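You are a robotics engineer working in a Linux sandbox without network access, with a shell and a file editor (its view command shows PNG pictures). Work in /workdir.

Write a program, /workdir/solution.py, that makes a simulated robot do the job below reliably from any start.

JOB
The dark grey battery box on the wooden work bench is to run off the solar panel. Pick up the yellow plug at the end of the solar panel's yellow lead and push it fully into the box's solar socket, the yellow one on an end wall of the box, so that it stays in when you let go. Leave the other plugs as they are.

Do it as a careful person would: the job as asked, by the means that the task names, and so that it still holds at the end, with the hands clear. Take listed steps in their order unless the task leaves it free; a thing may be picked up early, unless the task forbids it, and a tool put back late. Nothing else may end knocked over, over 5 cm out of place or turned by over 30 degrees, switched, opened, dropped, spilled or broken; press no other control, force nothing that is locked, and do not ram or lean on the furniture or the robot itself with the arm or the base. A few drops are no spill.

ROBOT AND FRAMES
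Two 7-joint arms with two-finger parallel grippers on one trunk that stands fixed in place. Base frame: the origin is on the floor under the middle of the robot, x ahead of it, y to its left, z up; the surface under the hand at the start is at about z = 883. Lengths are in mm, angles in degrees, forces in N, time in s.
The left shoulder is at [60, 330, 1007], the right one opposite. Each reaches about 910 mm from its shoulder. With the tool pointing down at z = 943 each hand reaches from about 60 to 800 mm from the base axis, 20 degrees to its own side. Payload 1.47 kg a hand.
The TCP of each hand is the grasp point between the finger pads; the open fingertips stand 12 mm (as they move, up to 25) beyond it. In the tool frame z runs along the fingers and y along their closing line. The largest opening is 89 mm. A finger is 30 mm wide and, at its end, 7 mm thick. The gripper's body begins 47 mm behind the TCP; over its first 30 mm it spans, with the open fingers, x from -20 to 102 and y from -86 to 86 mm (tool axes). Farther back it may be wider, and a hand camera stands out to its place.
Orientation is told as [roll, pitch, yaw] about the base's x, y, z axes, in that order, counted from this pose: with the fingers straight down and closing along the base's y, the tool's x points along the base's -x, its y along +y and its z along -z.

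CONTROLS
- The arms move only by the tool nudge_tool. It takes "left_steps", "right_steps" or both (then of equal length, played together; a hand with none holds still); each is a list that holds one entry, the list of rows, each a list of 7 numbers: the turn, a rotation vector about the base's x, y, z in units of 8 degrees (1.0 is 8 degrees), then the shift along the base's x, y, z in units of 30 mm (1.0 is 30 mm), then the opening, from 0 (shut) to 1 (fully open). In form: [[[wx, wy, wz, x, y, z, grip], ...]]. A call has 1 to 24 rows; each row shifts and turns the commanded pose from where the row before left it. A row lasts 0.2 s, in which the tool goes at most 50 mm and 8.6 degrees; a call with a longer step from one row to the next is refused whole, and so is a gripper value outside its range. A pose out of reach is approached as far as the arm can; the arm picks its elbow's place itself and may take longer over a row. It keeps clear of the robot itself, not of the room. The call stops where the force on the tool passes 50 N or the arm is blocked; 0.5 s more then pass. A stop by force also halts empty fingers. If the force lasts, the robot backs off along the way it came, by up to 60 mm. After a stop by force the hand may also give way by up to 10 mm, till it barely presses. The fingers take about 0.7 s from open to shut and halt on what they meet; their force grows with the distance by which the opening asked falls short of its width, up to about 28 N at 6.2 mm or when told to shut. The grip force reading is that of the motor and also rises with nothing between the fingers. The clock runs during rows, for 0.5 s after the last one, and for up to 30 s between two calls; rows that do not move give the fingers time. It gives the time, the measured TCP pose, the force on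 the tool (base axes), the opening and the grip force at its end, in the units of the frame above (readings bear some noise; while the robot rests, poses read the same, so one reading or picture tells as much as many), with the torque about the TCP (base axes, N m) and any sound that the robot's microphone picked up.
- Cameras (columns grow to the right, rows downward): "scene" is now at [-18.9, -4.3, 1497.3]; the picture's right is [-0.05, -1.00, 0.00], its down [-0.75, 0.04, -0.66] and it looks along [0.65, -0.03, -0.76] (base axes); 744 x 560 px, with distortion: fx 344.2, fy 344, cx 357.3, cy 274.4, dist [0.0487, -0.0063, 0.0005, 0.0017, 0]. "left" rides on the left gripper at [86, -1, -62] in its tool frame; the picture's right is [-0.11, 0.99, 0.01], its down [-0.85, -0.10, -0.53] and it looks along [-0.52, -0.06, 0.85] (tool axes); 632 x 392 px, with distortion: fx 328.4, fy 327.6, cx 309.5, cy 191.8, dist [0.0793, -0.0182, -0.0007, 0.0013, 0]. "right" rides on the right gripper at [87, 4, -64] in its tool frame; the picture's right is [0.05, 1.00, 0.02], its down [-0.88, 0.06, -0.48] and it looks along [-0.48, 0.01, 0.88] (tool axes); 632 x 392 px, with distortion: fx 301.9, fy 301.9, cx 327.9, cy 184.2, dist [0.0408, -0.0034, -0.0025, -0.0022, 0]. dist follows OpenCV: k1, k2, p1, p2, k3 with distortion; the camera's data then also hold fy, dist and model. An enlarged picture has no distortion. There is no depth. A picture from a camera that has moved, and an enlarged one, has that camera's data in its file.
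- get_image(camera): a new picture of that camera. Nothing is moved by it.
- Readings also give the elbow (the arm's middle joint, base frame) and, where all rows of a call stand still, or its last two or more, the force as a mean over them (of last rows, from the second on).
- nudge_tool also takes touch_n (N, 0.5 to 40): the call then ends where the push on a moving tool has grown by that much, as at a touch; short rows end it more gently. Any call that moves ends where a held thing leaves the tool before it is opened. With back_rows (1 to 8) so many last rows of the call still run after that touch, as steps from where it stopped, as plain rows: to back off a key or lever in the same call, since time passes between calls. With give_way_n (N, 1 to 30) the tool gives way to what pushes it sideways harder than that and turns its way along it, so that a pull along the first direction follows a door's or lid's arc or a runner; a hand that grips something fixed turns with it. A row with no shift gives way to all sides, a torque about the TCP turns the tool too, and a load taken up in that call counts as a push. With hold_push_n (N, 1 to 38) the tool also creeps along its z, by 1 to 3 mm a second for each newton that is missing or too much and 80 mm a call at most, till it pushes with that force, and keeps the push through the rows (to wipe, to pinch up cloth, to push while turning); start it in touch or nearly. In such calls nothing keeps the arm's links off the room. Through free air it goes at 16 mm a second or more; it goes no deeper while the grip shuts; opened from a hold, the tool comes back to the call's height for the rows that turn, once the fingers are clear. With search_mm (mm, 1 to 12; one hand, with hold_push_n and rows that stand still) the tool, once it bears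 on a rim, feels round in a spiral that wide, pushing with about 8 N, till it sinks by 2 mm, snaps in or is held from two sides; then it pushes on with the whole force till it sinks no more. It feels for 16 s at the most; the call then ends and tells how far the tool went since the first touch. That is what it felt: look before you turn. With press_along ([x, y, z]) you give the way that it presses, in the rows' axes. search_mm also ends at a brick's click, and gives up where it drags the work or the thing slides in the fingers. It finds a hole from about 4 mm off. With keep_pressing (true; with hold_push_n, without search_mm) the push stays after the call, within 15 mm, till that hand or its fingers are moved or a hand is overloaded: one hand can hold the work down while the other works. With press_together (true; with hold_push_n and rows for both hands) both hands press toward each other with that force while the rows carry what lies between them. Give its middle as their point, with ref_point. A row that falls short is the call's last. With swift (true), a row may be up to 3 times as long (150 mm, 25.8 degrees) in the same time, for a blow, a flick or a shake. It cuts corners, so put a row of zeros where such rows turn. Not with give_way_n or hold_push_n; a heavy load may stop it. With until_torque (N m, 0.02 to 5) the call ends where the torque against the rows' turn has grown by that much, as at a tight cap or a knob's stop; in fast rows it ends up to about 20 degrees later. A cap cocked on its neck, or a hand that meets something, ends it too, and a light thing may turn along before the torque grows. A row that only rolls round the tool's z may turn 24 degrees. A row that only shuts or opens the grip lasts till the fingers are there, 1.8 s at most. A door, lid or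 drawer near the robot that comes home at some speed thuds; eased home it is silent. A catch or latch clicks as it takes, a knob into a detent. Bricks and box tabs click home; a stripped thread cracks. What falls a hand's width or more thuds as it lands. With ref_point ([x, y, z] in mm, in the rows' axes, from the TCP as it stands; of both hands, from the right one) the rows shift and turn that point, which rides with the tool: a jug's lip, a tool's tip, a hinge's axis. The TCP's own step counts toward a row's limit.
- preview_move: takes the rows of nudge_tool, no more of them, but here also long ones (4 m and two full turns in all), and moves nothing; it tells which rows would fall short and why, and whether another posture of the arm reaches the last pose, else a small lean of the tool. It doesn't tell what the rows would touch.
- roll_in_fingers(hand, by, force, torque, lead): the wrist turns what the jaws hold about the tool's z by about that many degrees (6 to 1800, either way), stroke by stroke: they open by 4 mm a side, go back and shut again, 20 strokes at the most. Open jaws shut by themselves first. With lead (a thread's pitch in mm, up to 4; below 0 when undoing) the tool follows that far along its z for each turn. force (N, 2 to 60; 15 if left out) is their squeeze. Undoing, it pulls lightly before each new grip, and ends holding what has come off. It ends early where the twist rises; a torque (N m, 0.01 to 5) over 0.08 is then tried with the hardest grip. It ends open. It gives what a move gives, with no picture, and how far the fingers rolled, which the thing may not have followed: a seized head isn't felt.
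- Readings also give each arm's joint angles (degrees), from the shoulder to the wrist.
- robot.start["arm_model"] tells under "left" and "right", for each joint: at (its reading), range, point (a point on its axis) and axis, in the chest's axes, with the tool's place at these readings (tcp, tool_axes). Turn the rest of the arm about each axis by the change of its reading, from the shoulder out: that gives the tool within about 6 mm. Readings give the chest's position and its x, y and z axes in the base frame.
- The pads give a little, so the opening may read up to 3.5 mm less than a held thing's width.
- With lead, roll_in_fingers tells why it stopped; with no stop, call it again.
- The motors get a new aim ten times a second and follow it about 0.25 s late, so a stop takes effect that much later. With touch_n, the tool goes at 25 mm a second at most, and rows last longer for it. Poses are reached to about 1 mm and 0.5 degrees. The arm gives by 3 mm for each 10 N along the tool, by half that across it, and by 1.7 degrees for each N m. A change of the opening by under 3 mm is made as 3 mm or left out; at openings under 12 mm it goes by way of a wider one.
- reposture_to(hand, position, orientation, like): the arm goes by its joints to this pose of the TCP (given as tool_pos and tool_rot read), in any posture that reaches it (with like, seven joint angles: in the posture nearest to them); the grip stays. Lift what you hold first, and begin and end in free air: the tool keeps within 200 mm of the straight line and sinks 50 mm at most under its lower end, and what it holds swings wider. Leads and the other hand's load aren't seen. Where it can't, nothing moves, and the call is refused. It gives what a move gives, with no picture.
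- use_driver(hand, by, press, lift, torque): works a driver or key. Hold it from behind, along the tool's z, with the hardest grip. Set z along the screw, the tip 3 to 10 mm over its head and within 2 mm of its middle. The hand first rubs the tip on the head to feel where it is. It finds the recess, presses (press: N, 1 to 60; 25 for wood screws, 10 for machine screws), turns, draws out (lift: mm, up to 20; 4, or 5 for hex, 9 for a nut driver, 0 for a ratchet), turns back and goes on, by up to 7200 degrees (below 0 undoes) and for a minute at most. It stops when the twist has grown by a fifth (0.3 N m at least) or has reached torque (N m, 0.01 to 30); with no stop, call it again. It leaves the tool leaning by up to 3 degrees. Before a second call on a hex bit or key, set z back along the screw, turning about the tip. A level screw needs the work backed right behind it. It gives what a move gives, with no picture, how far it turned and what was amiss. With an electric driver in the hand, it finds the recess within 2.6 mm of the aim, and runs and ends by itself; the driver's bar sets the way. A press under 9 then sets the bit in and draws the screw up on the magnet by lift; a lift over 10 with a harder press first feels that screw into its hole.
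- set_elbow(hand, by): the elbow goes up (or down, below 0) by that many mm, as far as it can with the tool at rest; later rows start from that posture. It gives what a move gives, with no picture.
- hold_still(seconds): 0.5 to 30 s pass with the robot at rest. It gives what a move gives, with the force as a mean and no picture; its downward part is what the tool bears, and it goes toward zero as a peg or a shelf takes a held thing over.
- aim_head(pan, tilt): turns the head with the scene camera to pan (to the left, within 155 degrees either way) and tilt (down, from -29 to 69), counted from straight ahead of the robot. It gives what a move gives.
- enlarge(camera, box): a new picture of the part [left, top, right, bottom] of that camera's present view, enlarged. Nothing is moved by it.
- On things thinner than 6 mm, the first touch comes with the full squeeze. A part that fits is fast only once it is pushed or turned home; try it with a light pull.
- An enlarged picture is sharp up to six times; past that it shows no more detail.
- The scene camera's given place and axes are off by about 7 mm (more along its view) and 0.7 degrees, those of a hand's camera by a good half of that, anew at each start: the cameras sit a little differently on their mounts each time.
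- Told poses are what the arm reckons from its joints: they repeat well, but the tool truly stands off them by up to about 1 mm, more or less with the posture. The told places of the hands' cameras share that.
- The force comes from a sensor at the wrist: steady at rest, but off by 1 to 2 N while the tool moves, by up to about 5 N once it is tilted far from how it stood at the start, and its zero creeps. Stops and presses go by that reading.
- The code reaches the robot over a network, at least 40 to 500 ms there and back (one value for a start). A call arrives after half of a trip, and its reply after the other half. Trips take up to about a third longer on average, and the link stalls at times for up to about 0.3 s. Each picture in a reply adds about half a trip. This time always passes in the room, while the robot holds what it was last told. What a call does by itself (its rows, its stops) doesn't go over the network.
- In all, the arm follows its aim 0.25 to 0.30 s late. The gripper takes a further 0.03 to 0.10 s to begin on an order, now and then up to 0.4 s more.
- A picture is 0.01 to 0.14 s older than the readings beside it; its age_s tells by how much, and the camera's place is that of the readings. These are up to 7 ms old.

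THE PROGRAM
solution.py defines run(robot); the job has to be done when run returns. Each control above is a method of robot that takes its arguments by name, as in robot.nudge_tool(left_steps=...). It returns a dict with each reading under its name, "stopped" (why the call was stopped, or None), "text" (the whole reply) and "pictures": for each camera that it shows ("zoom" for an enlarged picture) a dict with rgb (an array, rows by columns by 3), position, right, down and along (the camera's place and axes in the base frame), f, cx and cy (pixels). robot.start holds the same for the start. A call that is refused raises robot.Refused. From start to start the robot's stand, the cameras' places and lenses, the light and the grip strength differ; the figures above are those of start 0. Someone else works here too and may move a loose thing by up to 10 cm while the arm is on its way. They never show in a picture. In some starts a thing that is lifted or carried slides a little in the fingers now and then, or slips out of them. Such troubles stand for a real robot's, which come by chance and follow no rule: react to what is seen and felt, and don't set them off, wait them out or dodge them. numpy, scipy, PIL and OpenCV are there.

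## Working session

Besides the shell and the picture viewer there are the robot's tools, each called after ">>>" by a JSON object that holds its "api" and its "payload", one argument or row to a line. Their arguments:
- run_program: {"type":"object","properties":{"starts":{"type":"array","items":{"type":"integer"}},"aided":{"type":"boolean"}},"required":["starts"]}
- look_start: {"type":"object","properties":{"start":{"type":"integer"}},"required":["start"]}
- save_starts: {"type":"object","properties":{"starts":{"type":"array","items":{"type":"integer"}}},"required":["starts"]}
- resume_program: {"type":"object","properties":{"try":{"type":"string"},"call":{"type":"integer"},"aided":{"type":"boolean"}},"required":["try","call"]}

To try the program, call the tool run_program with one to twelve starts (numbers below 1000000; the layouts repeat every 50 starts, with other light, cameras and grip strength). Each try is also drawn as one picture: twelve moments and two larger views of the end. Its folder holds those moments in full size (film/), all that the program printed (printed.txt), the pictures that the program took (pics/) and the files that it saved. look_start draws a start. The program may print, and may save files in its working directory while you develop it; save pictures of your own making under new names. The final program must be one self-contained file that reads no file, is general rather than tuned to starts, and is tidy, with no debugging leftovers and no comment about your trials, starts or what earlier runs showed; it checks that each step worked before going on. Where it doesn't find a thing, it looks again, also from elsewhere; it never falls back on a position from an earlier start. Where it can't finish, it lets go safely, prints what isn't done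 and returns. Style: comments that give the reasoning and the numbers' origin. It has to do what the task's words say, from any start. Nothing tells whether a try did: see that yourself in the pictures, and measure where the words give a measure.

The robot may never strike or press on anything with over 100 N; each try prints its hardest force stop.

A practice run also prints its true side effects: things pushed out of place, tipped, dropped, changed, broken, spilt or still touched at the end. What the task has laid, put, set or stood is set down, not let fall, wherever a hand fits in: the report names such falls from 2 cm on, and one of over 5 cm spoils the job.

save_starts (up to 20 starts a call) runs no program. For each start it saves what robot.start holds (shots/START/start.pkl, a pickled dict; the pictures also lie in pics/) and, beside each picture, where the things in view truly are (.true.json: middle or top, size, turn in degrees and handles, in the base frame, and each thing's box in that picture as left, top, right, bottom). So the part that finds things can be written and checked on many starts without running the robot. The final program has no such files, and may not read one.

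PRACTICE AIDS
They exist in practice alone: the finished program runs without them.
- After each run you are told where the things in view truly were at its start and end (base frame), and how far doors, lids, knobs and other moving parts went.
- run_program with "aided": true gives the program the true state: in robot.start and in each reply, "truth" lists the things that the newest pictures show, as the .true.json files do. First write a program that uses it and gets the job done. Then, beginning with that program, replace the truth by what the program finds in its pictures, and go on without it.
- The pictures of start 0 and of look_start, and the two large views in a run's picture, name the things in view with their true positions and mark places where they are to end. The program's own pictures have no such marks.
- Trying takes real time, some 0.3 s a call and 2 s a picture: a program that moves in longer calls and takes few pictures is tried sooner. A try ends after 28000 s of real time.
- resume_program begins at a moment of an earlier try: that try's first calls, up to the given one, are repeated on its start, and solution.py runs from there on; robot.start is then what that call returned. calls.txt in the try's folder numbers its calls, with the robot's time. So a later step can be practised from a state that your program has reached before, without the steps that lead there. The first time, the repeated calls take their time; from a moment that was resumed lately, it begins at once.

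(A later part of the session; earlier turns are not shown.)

```bash
cd /workdir; head -52 runs/011_start0/printed.txt | cut -c1-170 | sed -e 's/rel sock.*//'; cat > lm.py <<'E'
import sys,pickle,glob
from PIL import Image,ImageDraw
import numpy as np
def mont(items,n,out='pics/a.png',w=632,h=392):
    M=Image.new('RGB',(w*n,h*((len(items)+n-1)//n)))
    for k,(im,t) in enumerate(items):
        i=Image.fromarray(im);i.thumbnail((w,h),Image.LANCZOS)
        M.paste(i,((k%n)*w,(k//n)*h));ImageDraw.Draw(M).text(((k%n)*w+3,(k//n)*h+3),t,fill=(0,255,255))
    M.save(out)
if __name__=='__main__':
    tags=sys.argv[2].split(',');n=int(sys.argv[3]);it=[]
    for f in sorted(glob.glob(f'runs/{sys.argv[1]}/log.pkl')):
        for e in pickle.load(open(f,'rb')):
            if e['tag'] in tags or tags==['all']: it.append((e['pic']['rgb'],f.split('/')[1]+' '+e['tag']))
    w=min(632,1900//n);mont(it,n,w=w,h=w*392//632)
E
python3 lm.py 011_start0 all 4
```

```text
 r 1.6 [329.7, -330.8, 1200.2] [0.1, 0.0, 0.1] F [0.2, 0.3, 0.1] o 88.8 0.0 q [60, -43, -29, 106, -21, 112, -149] ez 1249  
elbow r 2.9 [330.0, -329.6, 1200.3] [0.0, 0.0, 0.1] F [0.1, 0.0, -0.1] o 88.8 0.0 q [30, -35, -16, 107, -9, 106, -166] ez 1274  
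 l 4.6 [330.0, 280.1, 1149.7] [-0.1, 0.1, 20.0] F [0.0, -0.2, -0.2] o 88.8 0.1 q [46, -40, -20, 118, -13, 100, -131] ez 1262  
elbow l 5.6 [330.3, 279.4, 1149.7] [-0.1, 0.1, 19.9] F [-0.1, -0.1, -0.2] o 88.8 0.2 q [39, -38, -17, 118, -10, 99, -135] ez 1266  
   scene plug [532. 101. 888.] True in hand [-129.4 -236.1  262. ] [30.1 -0.1] 
   survey plug [532. 101. 888.] True in hand [-129.4 -236.1  262. ] [30.1 -0.1] 
   scene_sock plug [532. 101. 888.] True in hand [-129.4 -236.1  262. ] [30.1 -0.1] 
   fingers plug [532. 101. 888.] True in hand [-129.4 -236.1  262. ] [30.1 -0.1] 
   fingers plug [532. 101. 888.] True in hand [-129.4 -236.1  262. ] [30.1 -0.1] 
 l 10.5 [618.7, 50.7, 1031.3] [0.1, -35.1, -34.9] F [-0.5, 0.1, -0.7] o 88.8 0.2 q [137, -20, -107, 111, -27, 28, -171] ez 1276  
   sock_wide plug [532. 101. 888.] True in hand [164.1  -8.5  59.8] [84.8  3. ] 
   sock_obl plug [532. 101. 888.] True in hand [164.1  -8.5  59.8] [84.8  3. ] 
 l 14.4 [511.7, 100.9, 1018.1] [0.0, -0.1, 74.1] F [0.1, -0.2, -0.6] o 88.8 0.0 q [149, -11, -117, 101, -10, 73, -71] ez 1290  
elbow l 15.3 [511.7, 101.0, 1018.1] [0.0, -0.1, 74.1] F [0.1, 0.1, -0.4] o 88.8 0.1 q [149, -11, -117, 101, -10, 73, -71] ez 1290  
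 l 16.6 [527.0, 94.5, 1009.7] [0.0, -11.6, 50.0] F [0.4, -0.2, -0.2] o 18.9 0.0 q [153, -15, -115, 101, -26, 73, -84] ez 1282  
   plug_high plug [532. 101. 888.] True in hand [ 16.4   0.3 120.9] [-0.  11.6] 
 l 18.3 [525.5, 93.9, 934.8] [0.1, -12.3, 50.1] F [0.0, -0.1, -0.2] o 18.9 0.0 q [156, -20, -118, 109, -33, 64, -77] ez 1273  
 l 19.1 [527.0, 95.6, 934.6] [0.1, -12.3, 50.2] F [0.3, -0.1, -0.4] o 18.9 0.0 q [156, -20, -118, 109, -33, 64, -77] ez 1272  
 l 19.8 [527.4, 94.6, 935.0] [0.1, -12.3, 50.2] F [-0.1, -0.4, -0.4] o 18.9 0.0 q [156, -20, -118, 109, -33, 64, -77] ez 1273  
 l 20.6 [526.1, 94.5, 934.7] [0.1, -12.3, 50.2] F [0.3, 0.0, -0.5] o 18.9 0.1 q [156, -20, -118, 109, -33, 64, -77] ez 1272  
   plug_low plug [532. 101. 888.] True in hand [ 1.4 -0.5 47.5] [-0.2 12.3] 
 l 21.6 [526.7, 94.1, 914.6] [0.1, -12.3, 50.2] F [-0.4, -0.3, -0.4] o 18.9 0.1 q [157, -22, -119, 110, -36, 62, -75] ez 1268  
 l 23.4 [526.7, 94.6, 911.0] [0.1, -12.3, 50.2] F [0.1, 0.3, 0.1] o 18.9 0.0 q [157, -22, -119, 110, -36, 62, -75] ez 1266 stopped in row 6 (left hand): the force on the 
 l 24.4 [526.7, 94.5, 911.0] [0.1, -12.3, 50.2] F [0.1, 0.1, -0.2] o 10.7 28.2 q [157, -22, -119, 110, -36, 62, -75] ez 1266  
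   grasp plug [532. 101. 888.] True in hand [-3.3  0.  24.3] [-0.2 12.3] 
 l 25.8 [527.0, 94.7, 960.6] [0.1, -12.2, 50.2] F [0.3, 0.3, -0.8] o 10.7 27.9 q [153, -19, -114, 106, -32, 68, -79] ez 1276  
   held plug [532. 101. 938.] True in hand [-3.1  0.1 23.8] [-0.2 12.2] 
 r 28.5 [430.3, -300.1, 1200.3] [-0.1, 0.1, -70.0] F [-0.1, -0.3, 0.2] o 0.0 22.1 q [17, -15, -9, 93, -2, 101, -102] ez 1302  
 r 30.9 [677.6, -133.0, 1149.6] [37.2, 27.1, -111.1] F [0.0, 0.5, 0.3] o 0.0 22.6 q [18, 3, 0, 102, -13, 29, -32] ez 1296  
 r 32.1 [758.0, -112.1, 1099.4] [37.5, 27.0, -110.3] F [-0.1, 1.1, 0.1] o 0.0 22.5 q [17, 21, 0, 87, -12, 26, -33] ez 1260  
   sock_top plug [532. 101. 938.] True in hand [-3.3  0.1 24.1] [-0.2 12.3] 
 r 34.7 [757.6, -113.5, 1080.1] [37.9, 27.3, -110.2] F [0.5, 0.8, 1.2] o 0.0 22.9 q [17, 21, 0, 90, -13, 23, -32] ez 1259 stopped in row 9 (right hand): the force on the 
 r 36.4 [756.8, -113.6, 1078.4] [39.9, 27.8, -109.3] F [-7.6, -1.6, 25.6] o 0.0 22.8 q [18, 21, -1, 92, -16, 19, -30] ez 1261  
   sock_held plug [531. 101. 939.] True in hand [-3.   0.3 23.6] [-0.2 12.3] 
 l 39.3 [557.4, 22.7, 1007.6] [-0.1, -35.0, 20.2] F [0.1, 0.4, -0.7] o 10.7 28.1 q [162, -21, -111, 105, -59, 64, -86] ez 1272  
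elbow l 40.2 [557.7, 23.1, 1007.1] [-0.1, -35.0, 20.2] F [0.3, -0.2, -0.9] o 10.7 27.5 q [166, -17, -118, 105, -55, 62, -88] ez 1277  
   carry plug [573.  29. 989.] True in hand [-3.   0.3 24.2] [ 1.7 12. ] 
 l 42.7 [615.3, 8.9, 994.4] [77.4, -41.1, -65.9] F [-0.8, 0.0, -0.5] o 10.7 27.7 q [172, -40, -113, 114, -123, 90, -104] ez 1218  
elbow l 43.6 [615.4, 8.8, 994.9] [77.3, -41.2, -65.8] F [0.1, -0.1, -0.5] o 10.7 27.7 q [173, -38, -115, 114, -121, 88, -103] ez 1223  
 l 46.3 [724.5, -19.8, 1004.2] [80.3, -2.1, -98.5] F [-0.1, 0.0, -0.5] o 10.7 27.5 q [166, -45, -121, 99, -144, 51, -149] ez 1193  
elbow l 47.3 [724.2, -19.6, 1004.3] [80.3, -2.1, -98.4] F [-0.5, -0.4, -0.7] o 10.7 27.7 q [172, -39, -130, 98, -141, 47, -143] ez 1212  
   sock_side plug [ 747.  -26. 1000.] True in hand [-2.8 -0.4 23.9] [-0.1 11.6] 
 l 48.4 [736.0, -38.7, 954.5] [80.1, -2.0, -99.0] F [0.1, -0.3, -0.3] o 10.7 28.3 q [175, -49, -130, 94, -147, 51, -144] ez 1173  
   ring plug [758. -45. 950.] True in hand [-2.6 -0.6 23.2] [-0.2 10.2] 
   pair_far plug [758. -46. 950.] True in hand [-3.6 -0.6 23.3] [-0.2 10.2] 
 l 49.5 [736.1, -56.4, 955.7] [80.0, -2.0, -97.2] F [0.0, -0.3, -0.8] o 10.7 27.8 q [175, -54, -125, 91, -146, 56, -149] ez 1153  
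   ring_near plug [759. -62. 951.] True in hand [-2.5 -0.7 23.9] [-0.2 10.4] 
   pair plug [759. -62. 951.] True in hand [-2.5 -0.7 23.9] [-0.2 10.4] 
 l 51.6 [736.4, -62.7, 954.9] [80.0, -2.0, -97.3] F [-0.2, -0.3, -0.8] o 10.7 28.0 q [175, -56, -123, 90, -147, 57, -151] ez 1145 stopped in row 7 (left hand): the force 
   entered plug [759. -69. 951.] True in hand [-3.2  0.1 23.6] [ 0.  11.5] 
 l 54.0 [737.6, -69.7, 954.9] [80.0, -1.7, -96.2] F [-8.6, 13.0, 0.5] o 10.7 27.4 q [174, -60, -118, 89, -148, 60, -155] ez 1129  snap
 r 54.0 [756.9, -113.6, 1078.3] [40.4, 27.9, -109.1] F [-7.6, -2.0, 28.6] o 0.0 22.5 q [18, 21, -1, 93, -16, 19, -29] ez 1261  snap
```

View /workdir/pics/a.png

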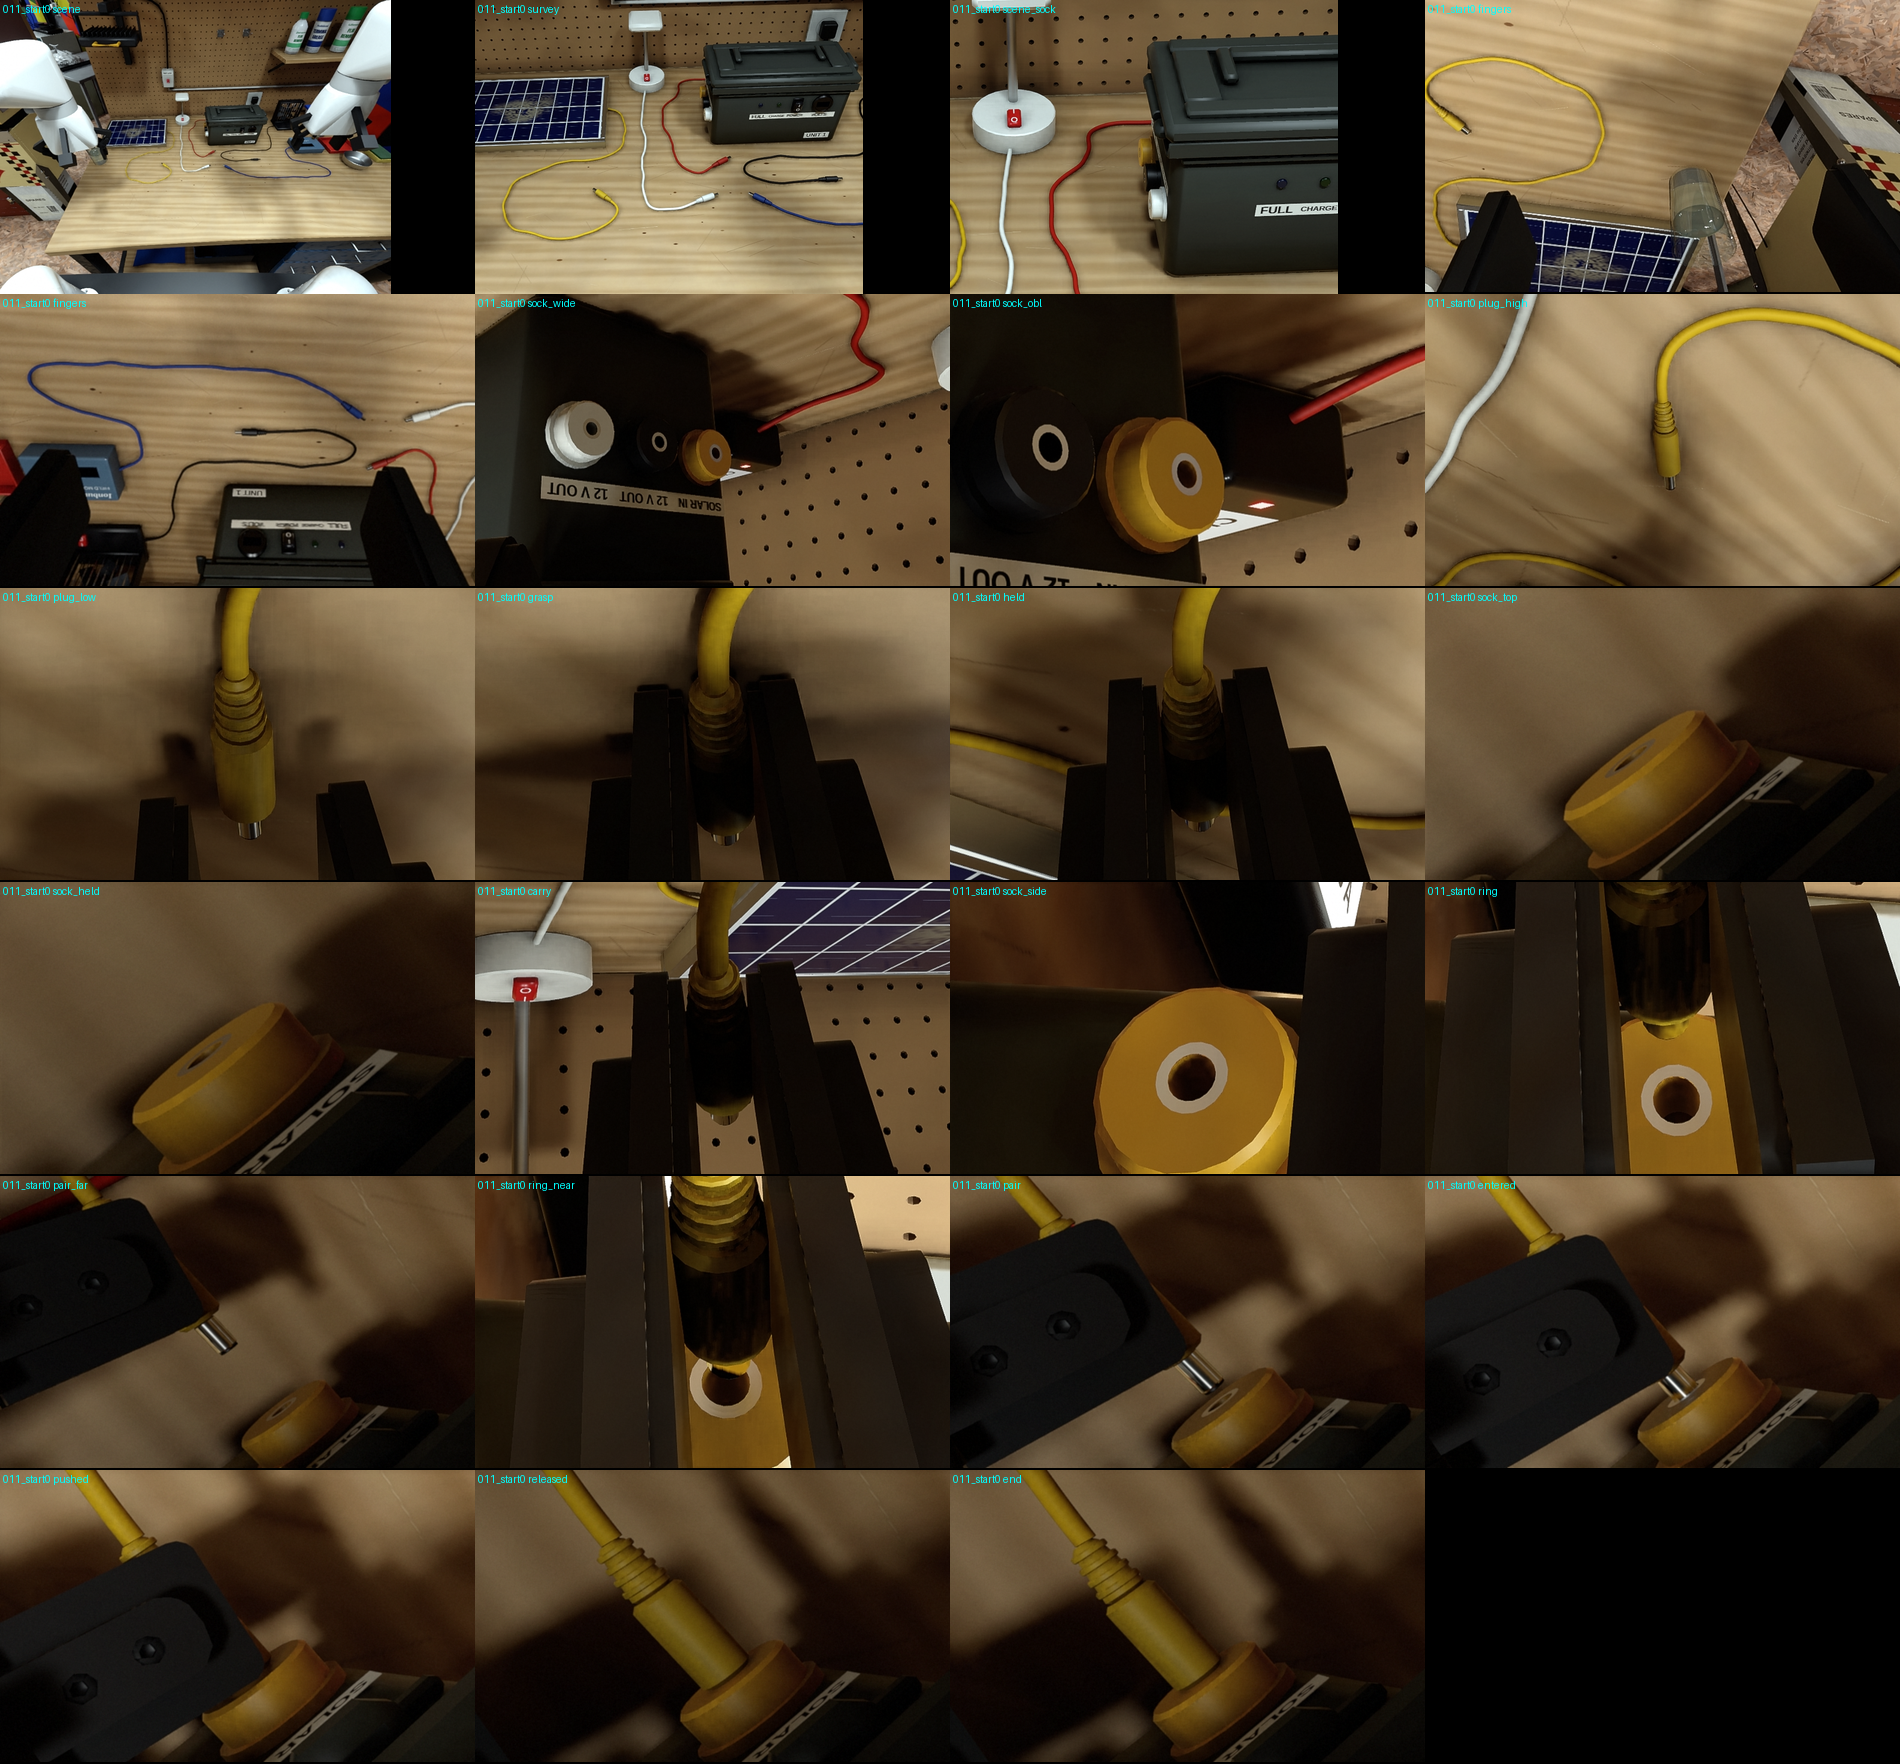

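```bash
cd /workdir && ls && cat lib.py && cat aided.py
```

```text
aided.py
e1.py
kin.py
lib.py
lm.py
mont.py
pics
runs
shots
solution.py
start0
summ.py
import numpy as np, cv2, pickle
from scipy.spatial.transform import Rotation as Rot
R0=np.diag([-1.,1,-1])
def rpy2R(r): return Rot.from_euler('xyz',r,degrees=True).as_matrix()@R0
def R2rpy(R): return Rot.from_matrix(R@R0).as_euler('xyz',degrees=True)
def toolR(yaw,tilt): return rpy2R([0,-tilt,yaw])
def K(p): return np.array([[p['f'],0,p['cx']],[0,p.get('fy',p['f']),p['cy']],[0,0,1.]])
def D(p): return np.array(p.get('dist',np.zeros(5)) if p.get('dist') is not None else np.zeros(5),float)
def CR(p): return np.array([p['right'],p['down'],p['along']],float)
def proj(p,X):
    X=np.atleast_2d(np.array(X,float)); Y=(X-np.array(p['position']))@CR(p).T
    return cv2.projectPoints(Y,np.zeros(3),np.zeros(3),K(p),D(p))[0].reshape(-1,2)
def ray(p,uv):
    n=cv2.undistortPoints(np.array(uv,float).reshape(-1,1,2),K(p),D(p)).reshape(-1,2)
    d=np.c_[n,np.ones(len(n))]@CR(p); return d/np.linalg.norm(d,axis=1)[:,None]
def onz(p,uv,z):
    d=ray(p,uv); o=np.array(p['position']); return o+d*((z-o[2])/d[:,2])[:,None]
def tri(obs):
    A=np.zeros((3,3));b=np.zeros(3)
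    for p,uv in obs:
        d=ray(p,uv)[0];M=np.eye(3)-np.outer(d,d);A+=M;b+=M@np.array(p['position'])
    X=np.linalg.solve(A,b)
    return X,[np.round(proj(p,X)[0]-uv,1) for p,uv in obs]
class Bot:
    def __init__(s,robot): s.r=robot; s.last=robot.start; s.grip={h:min(1,robot.start.get(h+'_opening',89)/88.8) for h in('left','right')}
    def pose(s,h): return np.array(s.last[h+'_tool_pos'],float),rpy2R(s.last[h+'_tool_rot'])
    def rows(s,h,p,R,grip=None,step=40,turn=7.5,n=None):
        p0,Ra=s.pose(h)
        if grip is not None: s.grip[h]=grip
        d=np.array(p,float)-p0; w=np.degrees(Rot.from_matrix(R@Ra.T).as_rotvec())
        n=n or int(max(1,np.ceil(np.linalg.norm(d)/step),np.ceil(np.linalg.norm(w)/turn)))
        return [[*(w/n/8).tolist(),*(d/n/30).tolist(),s.grip[h]]]*n
    def nudge(s,h,rows,**k):
        s.last=s.r.nudge_tool(**{h+'_steps':[rows]},**k); s.show(h); return s.last
    def show(s,h):
        l=s.last; print(h,'t',l['t'],l[h+'_tool_pos'],l[h+'_tool_rot'],'F',l[h+'_contact_force'],'T',l[h+'_ft_torque'],'open',l[h+'_opening'],l[h+'_finger_force'],'q',l[h+'_joint angles'],'STOP' if l['stopped'] else '',l['stopped'] or '', list(l.get('pictures',{})))
    def go(s,h,p,R,grip=None,step=40,turn=7.5,**k):
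        rows=s.rows(h,p,R,grip,step,turn)
        for i in range(0,len(rows),24):
            if s.nudge(h,rows[i:i+24],**k)['stopped']: break
        return s.last
def insR(byaw,al,be): return Rot.from_euler('z',byaw,degrees=True).as_matrix()@Rot.from_euler('y',-be,degrees=True).as_matrix()@toolR(-90,al)
def Z(a): return Rot.from_euler('z',a,degrees=True).as_matrix()
class Eyes:
    def __init__(s,b): s.b=b;s.out=[];s.T={}
    def tr(s,r):
        for t in r.get('truth',[]):
            s.T[t['name']]=t
            if t['name'] in('solar panel plug','battery box solar socket'): print('   ',t['name'],t['centre'],t['yaw'],t['tilt'])
        return s.T.get('solar panel plug')
    def z(s,cam,X,w=53):
        robot=s.b.r
        r=robot.get_image(camera=cam);pic=r['pictures'][cam];t=s.tr(r)
        H,W=pic['rgb'].shape[:2];h=w*H/W
        u=np.clip(proj(pic,X)[0],[w,h],[W-w,H-h]); r=robot.enlarge(camera=cam,box=[int(u[0]-w),int(u[1]-h),int(u[0]+w),int(u[1]+h)]);s.out.append((r['pictures']['zoom'],s.b.pose('left'),s.b.pose('right'),dict(s.T)))
        pickle.dump(s.out,open('out.pkl','wb')); return t
LOG=[]
class H:
    def __init__(s,W,name): s.W=W;s.n=name;s.g=1.
    def rd(s,k): return s.W.last[s.n+'_'+k]
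    @property
    def p(s): return np.array(s.rd('tool_pos'),float)
    @property
    def R(s): return rpy2R(s.rd('tool_rot'))
    @property
    def F(s): return np.array(s.rd('contact_force'),float)
    def show(s,tag=''):
        l=s.W.last;print(tag,s.n[0],l['t'],s.rd('tool_pos'),s.rd('tool_rot'),'F',s.rd('contact_force'),'o',s.rd('opening'),s.rd('finger_force'),'q',[int(x) for x in s.rd('joint angles')],'ez',int(s.rd('elbow')[2]),(l['stopped'] or '')[:90],l.get('heard',''))
    def play(s,rows,**k):
        s.W.note(s.W.r.nudge_tool(**{s.n+'_steps':[rows]},**k));s.show();return s.W.last['stopped']
    def go(s,p,R=None,step=35,turn=7.5,**k):
        d=np.array(p,float)-s.p; w=np.zeros(3) if R is None else np.degrees(Rot.from_matrix(R@s.R.T).as_rotvec())
        n=int(max(1,np.ceil(np.linalg.norm(d)/step),np.ceil(np.linalg.norm(w)/turn)))
        rows=[[*(w/n/8).tolist(),*(d/n/30).tolist(),s.g]]*n
        for i in range(0,n,24):
            st=s.play(rows[i:i+24],**k)
            if st: return st
    def fine(s,p,R=None):
        for i in range(4):
            if i and abs(p-s.p).max()<.6: break
            s.go(p,R if i==0 else None,step=15)
    def grip(s,mm): s.g=mm/89;s.play([[0,0,0,0,0,0,s.g]])
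    def elbow(s):
        if abs(s.rd('joint angles')[2])>10: s.W.note(s.W.r.set_elbow(hand=s.n,by=200));s.show('elbow')
class World:
    def __init__(s,r):
        s.r=r;s.T={};s.last=None;s.note(r.start);s.L=H(s,'left');s.Rt=H(s,'right');s.mount={}
        for h in(s.L,s.Rt):
            pic=r.start['pictures'][h.n];s.mount[h.n]=(h,pic,h.R.T@(pic['position']-h.p),CR(pic)@h.R)
    def note(s,r):
        if 'left_tool_pos' in r: s.last=r
        s.seen={t['name'] for t in r['truth']}
        for t in r['truth']: s.T[t['name']]=t
    def cam(s,c):
        if c=='scene': return s.scene
        h,pic,o,A=s.mount[c];A=A@h.R.T
        return dict(pic,position=h.p+h.R@o,right=A[0],down=A[1],along=A[2])
    def shot(s,tag,c,X=None,mm=None):
        if X is None: r=s.r.get_image(camera=c);pic=r['pictures'][c]
        else:
            pic=s.cam(c);Hh,W=pic['rgb'].shape[:2]
            w=np.clip(mm*pic['f']/((X-pic['position'])@pic['along']),W/12,W/2-1);h=w*Hh/W
            u=np.clip(proj(pic,X)[0],[w,h],[W-w,Hh-h]); r=s.r.enlarge(camera=c,box=[int(u[0]-w),int(u[1]-h),int(u[0]+w),int(u[1]+h)]);pic=r['pictures']['zoom']
        s.note(r)
        LOG.append(dict(tag=tag,cam=c,pic=pic,L=(s.L.p,s.L.R),R=(s.Rt.p,s.Rt.R),op=(s.L.rd('opening'),s.Rt.rd('opening')),T=dict(s.T)))
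        P,a=s.plug();S,by=s.sock()
        print('  ',tag,'plug',P,'solar panel plug' in s.seen,'in hand',np.round(s.L.R.T@(P-s.L.p),1),np.round(np.degrees(np.arcsin((s.L.R.T@a)[1:])),1),'rel sock',np.round(Z(-by)@(P-S),1),s.T['solar panel plug']['yaw'],s.T['solar panel plug']['tilt'],'sock',np.round(S),by)
        return pic
    def plug(s):
        t=s.T['solar panel plug'];ti=np.radians(t['tilt']);return np.array(t['centre']),Z(t['yaw']+90)@[np.sin(ti),0,-np.cos(ti)]
    def sock(s):
        t=s.T['battery box solar socket'];return np.array(t['centre'])+Z(t['yaw'])@[0,6,0],t['yaw']
AL,BE=12,80
def job(robot):
    W=World(robot);L,Rt=W.L,W.Rt
    Rt.go([330,-330,1200],toolR(0,0));Rt.elbow()
    L.go([330,280,1150],toolR(20,0));L.elbow()
    W.note(robot.aim_head(pan=0,tilt=42));W.scene=W.shot('scene','scene')
    W.shot('survey','scene',np.array([640,-20,900.]),380)
    S,by=W.sock();P,a=W.plug()
    W.shot('scene_sock','scene',S,50)
    for h in(L,Rt): W.shot('fingers',h.n,h.p+h.R@[5,0,5],70)
    R=toolR(-35,35);L.go(S+[-140,140,80],R)
    W.shot('sock_wide','left',S,120);W.shot('sock_obl','left',S,30)
    for attempt in range(4):
        P,a=W.plug();py=np.degrees(np.arctan2(a[1],a[0]));hd=np.degrees(np.arctan2(P[1]-330,P[0]-60))
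        flip=not 12<(py-hd)%360<180
        R=toolR(py+180,0) if flip else toolR(py,AL)
        low=R@[14,0,25]
        tcp=P+13*a-1.5*a-R@[15 if flip else -15,0,25]; tcp[2]=P[2]-5.5-low[2]
        L.go(P+[-20,0,130],toolR(hd+100,0));L.elbow()
        L.g=19/89
        L.go(tcp+[0,0,100],R);W.shot('plug_high','left',P,110)
        if np.linalg.norm(W.plug()[0]-P)>2: print('MOVED');continue
        L.fine(tcp+[0,0,25],R);W.shot('plug_low','left',P,45)
        if np.linalg.norm(W.plug()[0]-P)>2: print('MOVED');L.go(L.p+[0,0,80]);continue
        L.fine(tcp+[0,0,5]);L.go(L.p-[0,0,10],step=1,touch_n=3)
        L.grip(0);W.shot('grasp','left',P,40)
        L.go(L.p+[0,0,15 if flip else 50],step=20);W.shot('held','left',L.p+L.R@[-4,0,22],40)
        if not flip: break
        L.go(L.p,toolR(hd+50+180,0));L.go(L.p-[0,0,20],step=2,touch_n=3);L.grip(22);L.go(L.p+[0,0,80]);W.shot('laid','left')
    loc=np.array([-16.5,0,25.5])
    S,by=W.sock();B=Z(by);n=B[:,1]
    Rr=toolR(10,45)@Z(180-50)
    tip=S+B@[5,-30,100]-Rr@[-15,-7,25]
    Rt.g=0
    Rt.go([430,-300,1200],toolR(-70,0));Rt.go(tip+[-80,-20,70],Rr);Rt.elbow();Rt.go(tip+[0,0,20],Rr)
    W.shot('sock_top','right',S,35)
    Rt.go(tip-[0,0,15],step=3,touch_n=4)
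    Rt.play([[0]*7]*6,hold_push_n=30,press_along=[0,0,-1],keep_pressing=True)
    W.shot('sock_held','right',S,35)
    def at(off,R,**k): L.go(S+B@off-R@loc,R,**k)
    Ri=insR(by,AL,BE)
    at([-170,130,45],toolR(20,35));L.elbow();W.shot('carry','left',L.p+L.R@[-4,0,22],40)
    at([-110,100,50],Z(25)@Ri@Z(-40));L.elbow()
    at([-10,50,50],Ri);L.elbow();W.shot('sock_side','left',S,30)
    at([0,30,0],Ri);W.shot('ring','left',S+8*n,30);W.shot('pair_far','right',S+25*n,60)
    P,a=W.plug();S,by=W.sock()
    if L.rd('opening')<5: print('LOST');return
    c=L.R.T@(P-L.p);Ri=Z(by-90-np.degrees(np.arctan2(a[1],a[0])))@L.R
    L.fine(S+n*(22.5+4)-Ri@c,Ri);W.shot('ring_near','left',S+4*n,30);W.shot('pair','right',S+18*n,50)
    L.go(L.p-12*n,step=1.5,touch_n=4);W.shot('entered','right',S+15*n,50)
    L.go(L.p-16*n,step=2,touch_n=24);Rt.show();W.shot('pushed','right',S+12*n,50)
    L.go(L.p+L.F*.2);L.grip(20);L.go(L.p-40*L.R[:,2],step=10);W.shot('released','right',S+12*n,50)
    Rt.go(Rt.p+[0,0,30],step=10);W.shot('end','right',S+12*n,50)
def run(robot):
    try: job(robot)
    finally: pickle.dump(LOG,open('log.pkl','wb'))
```

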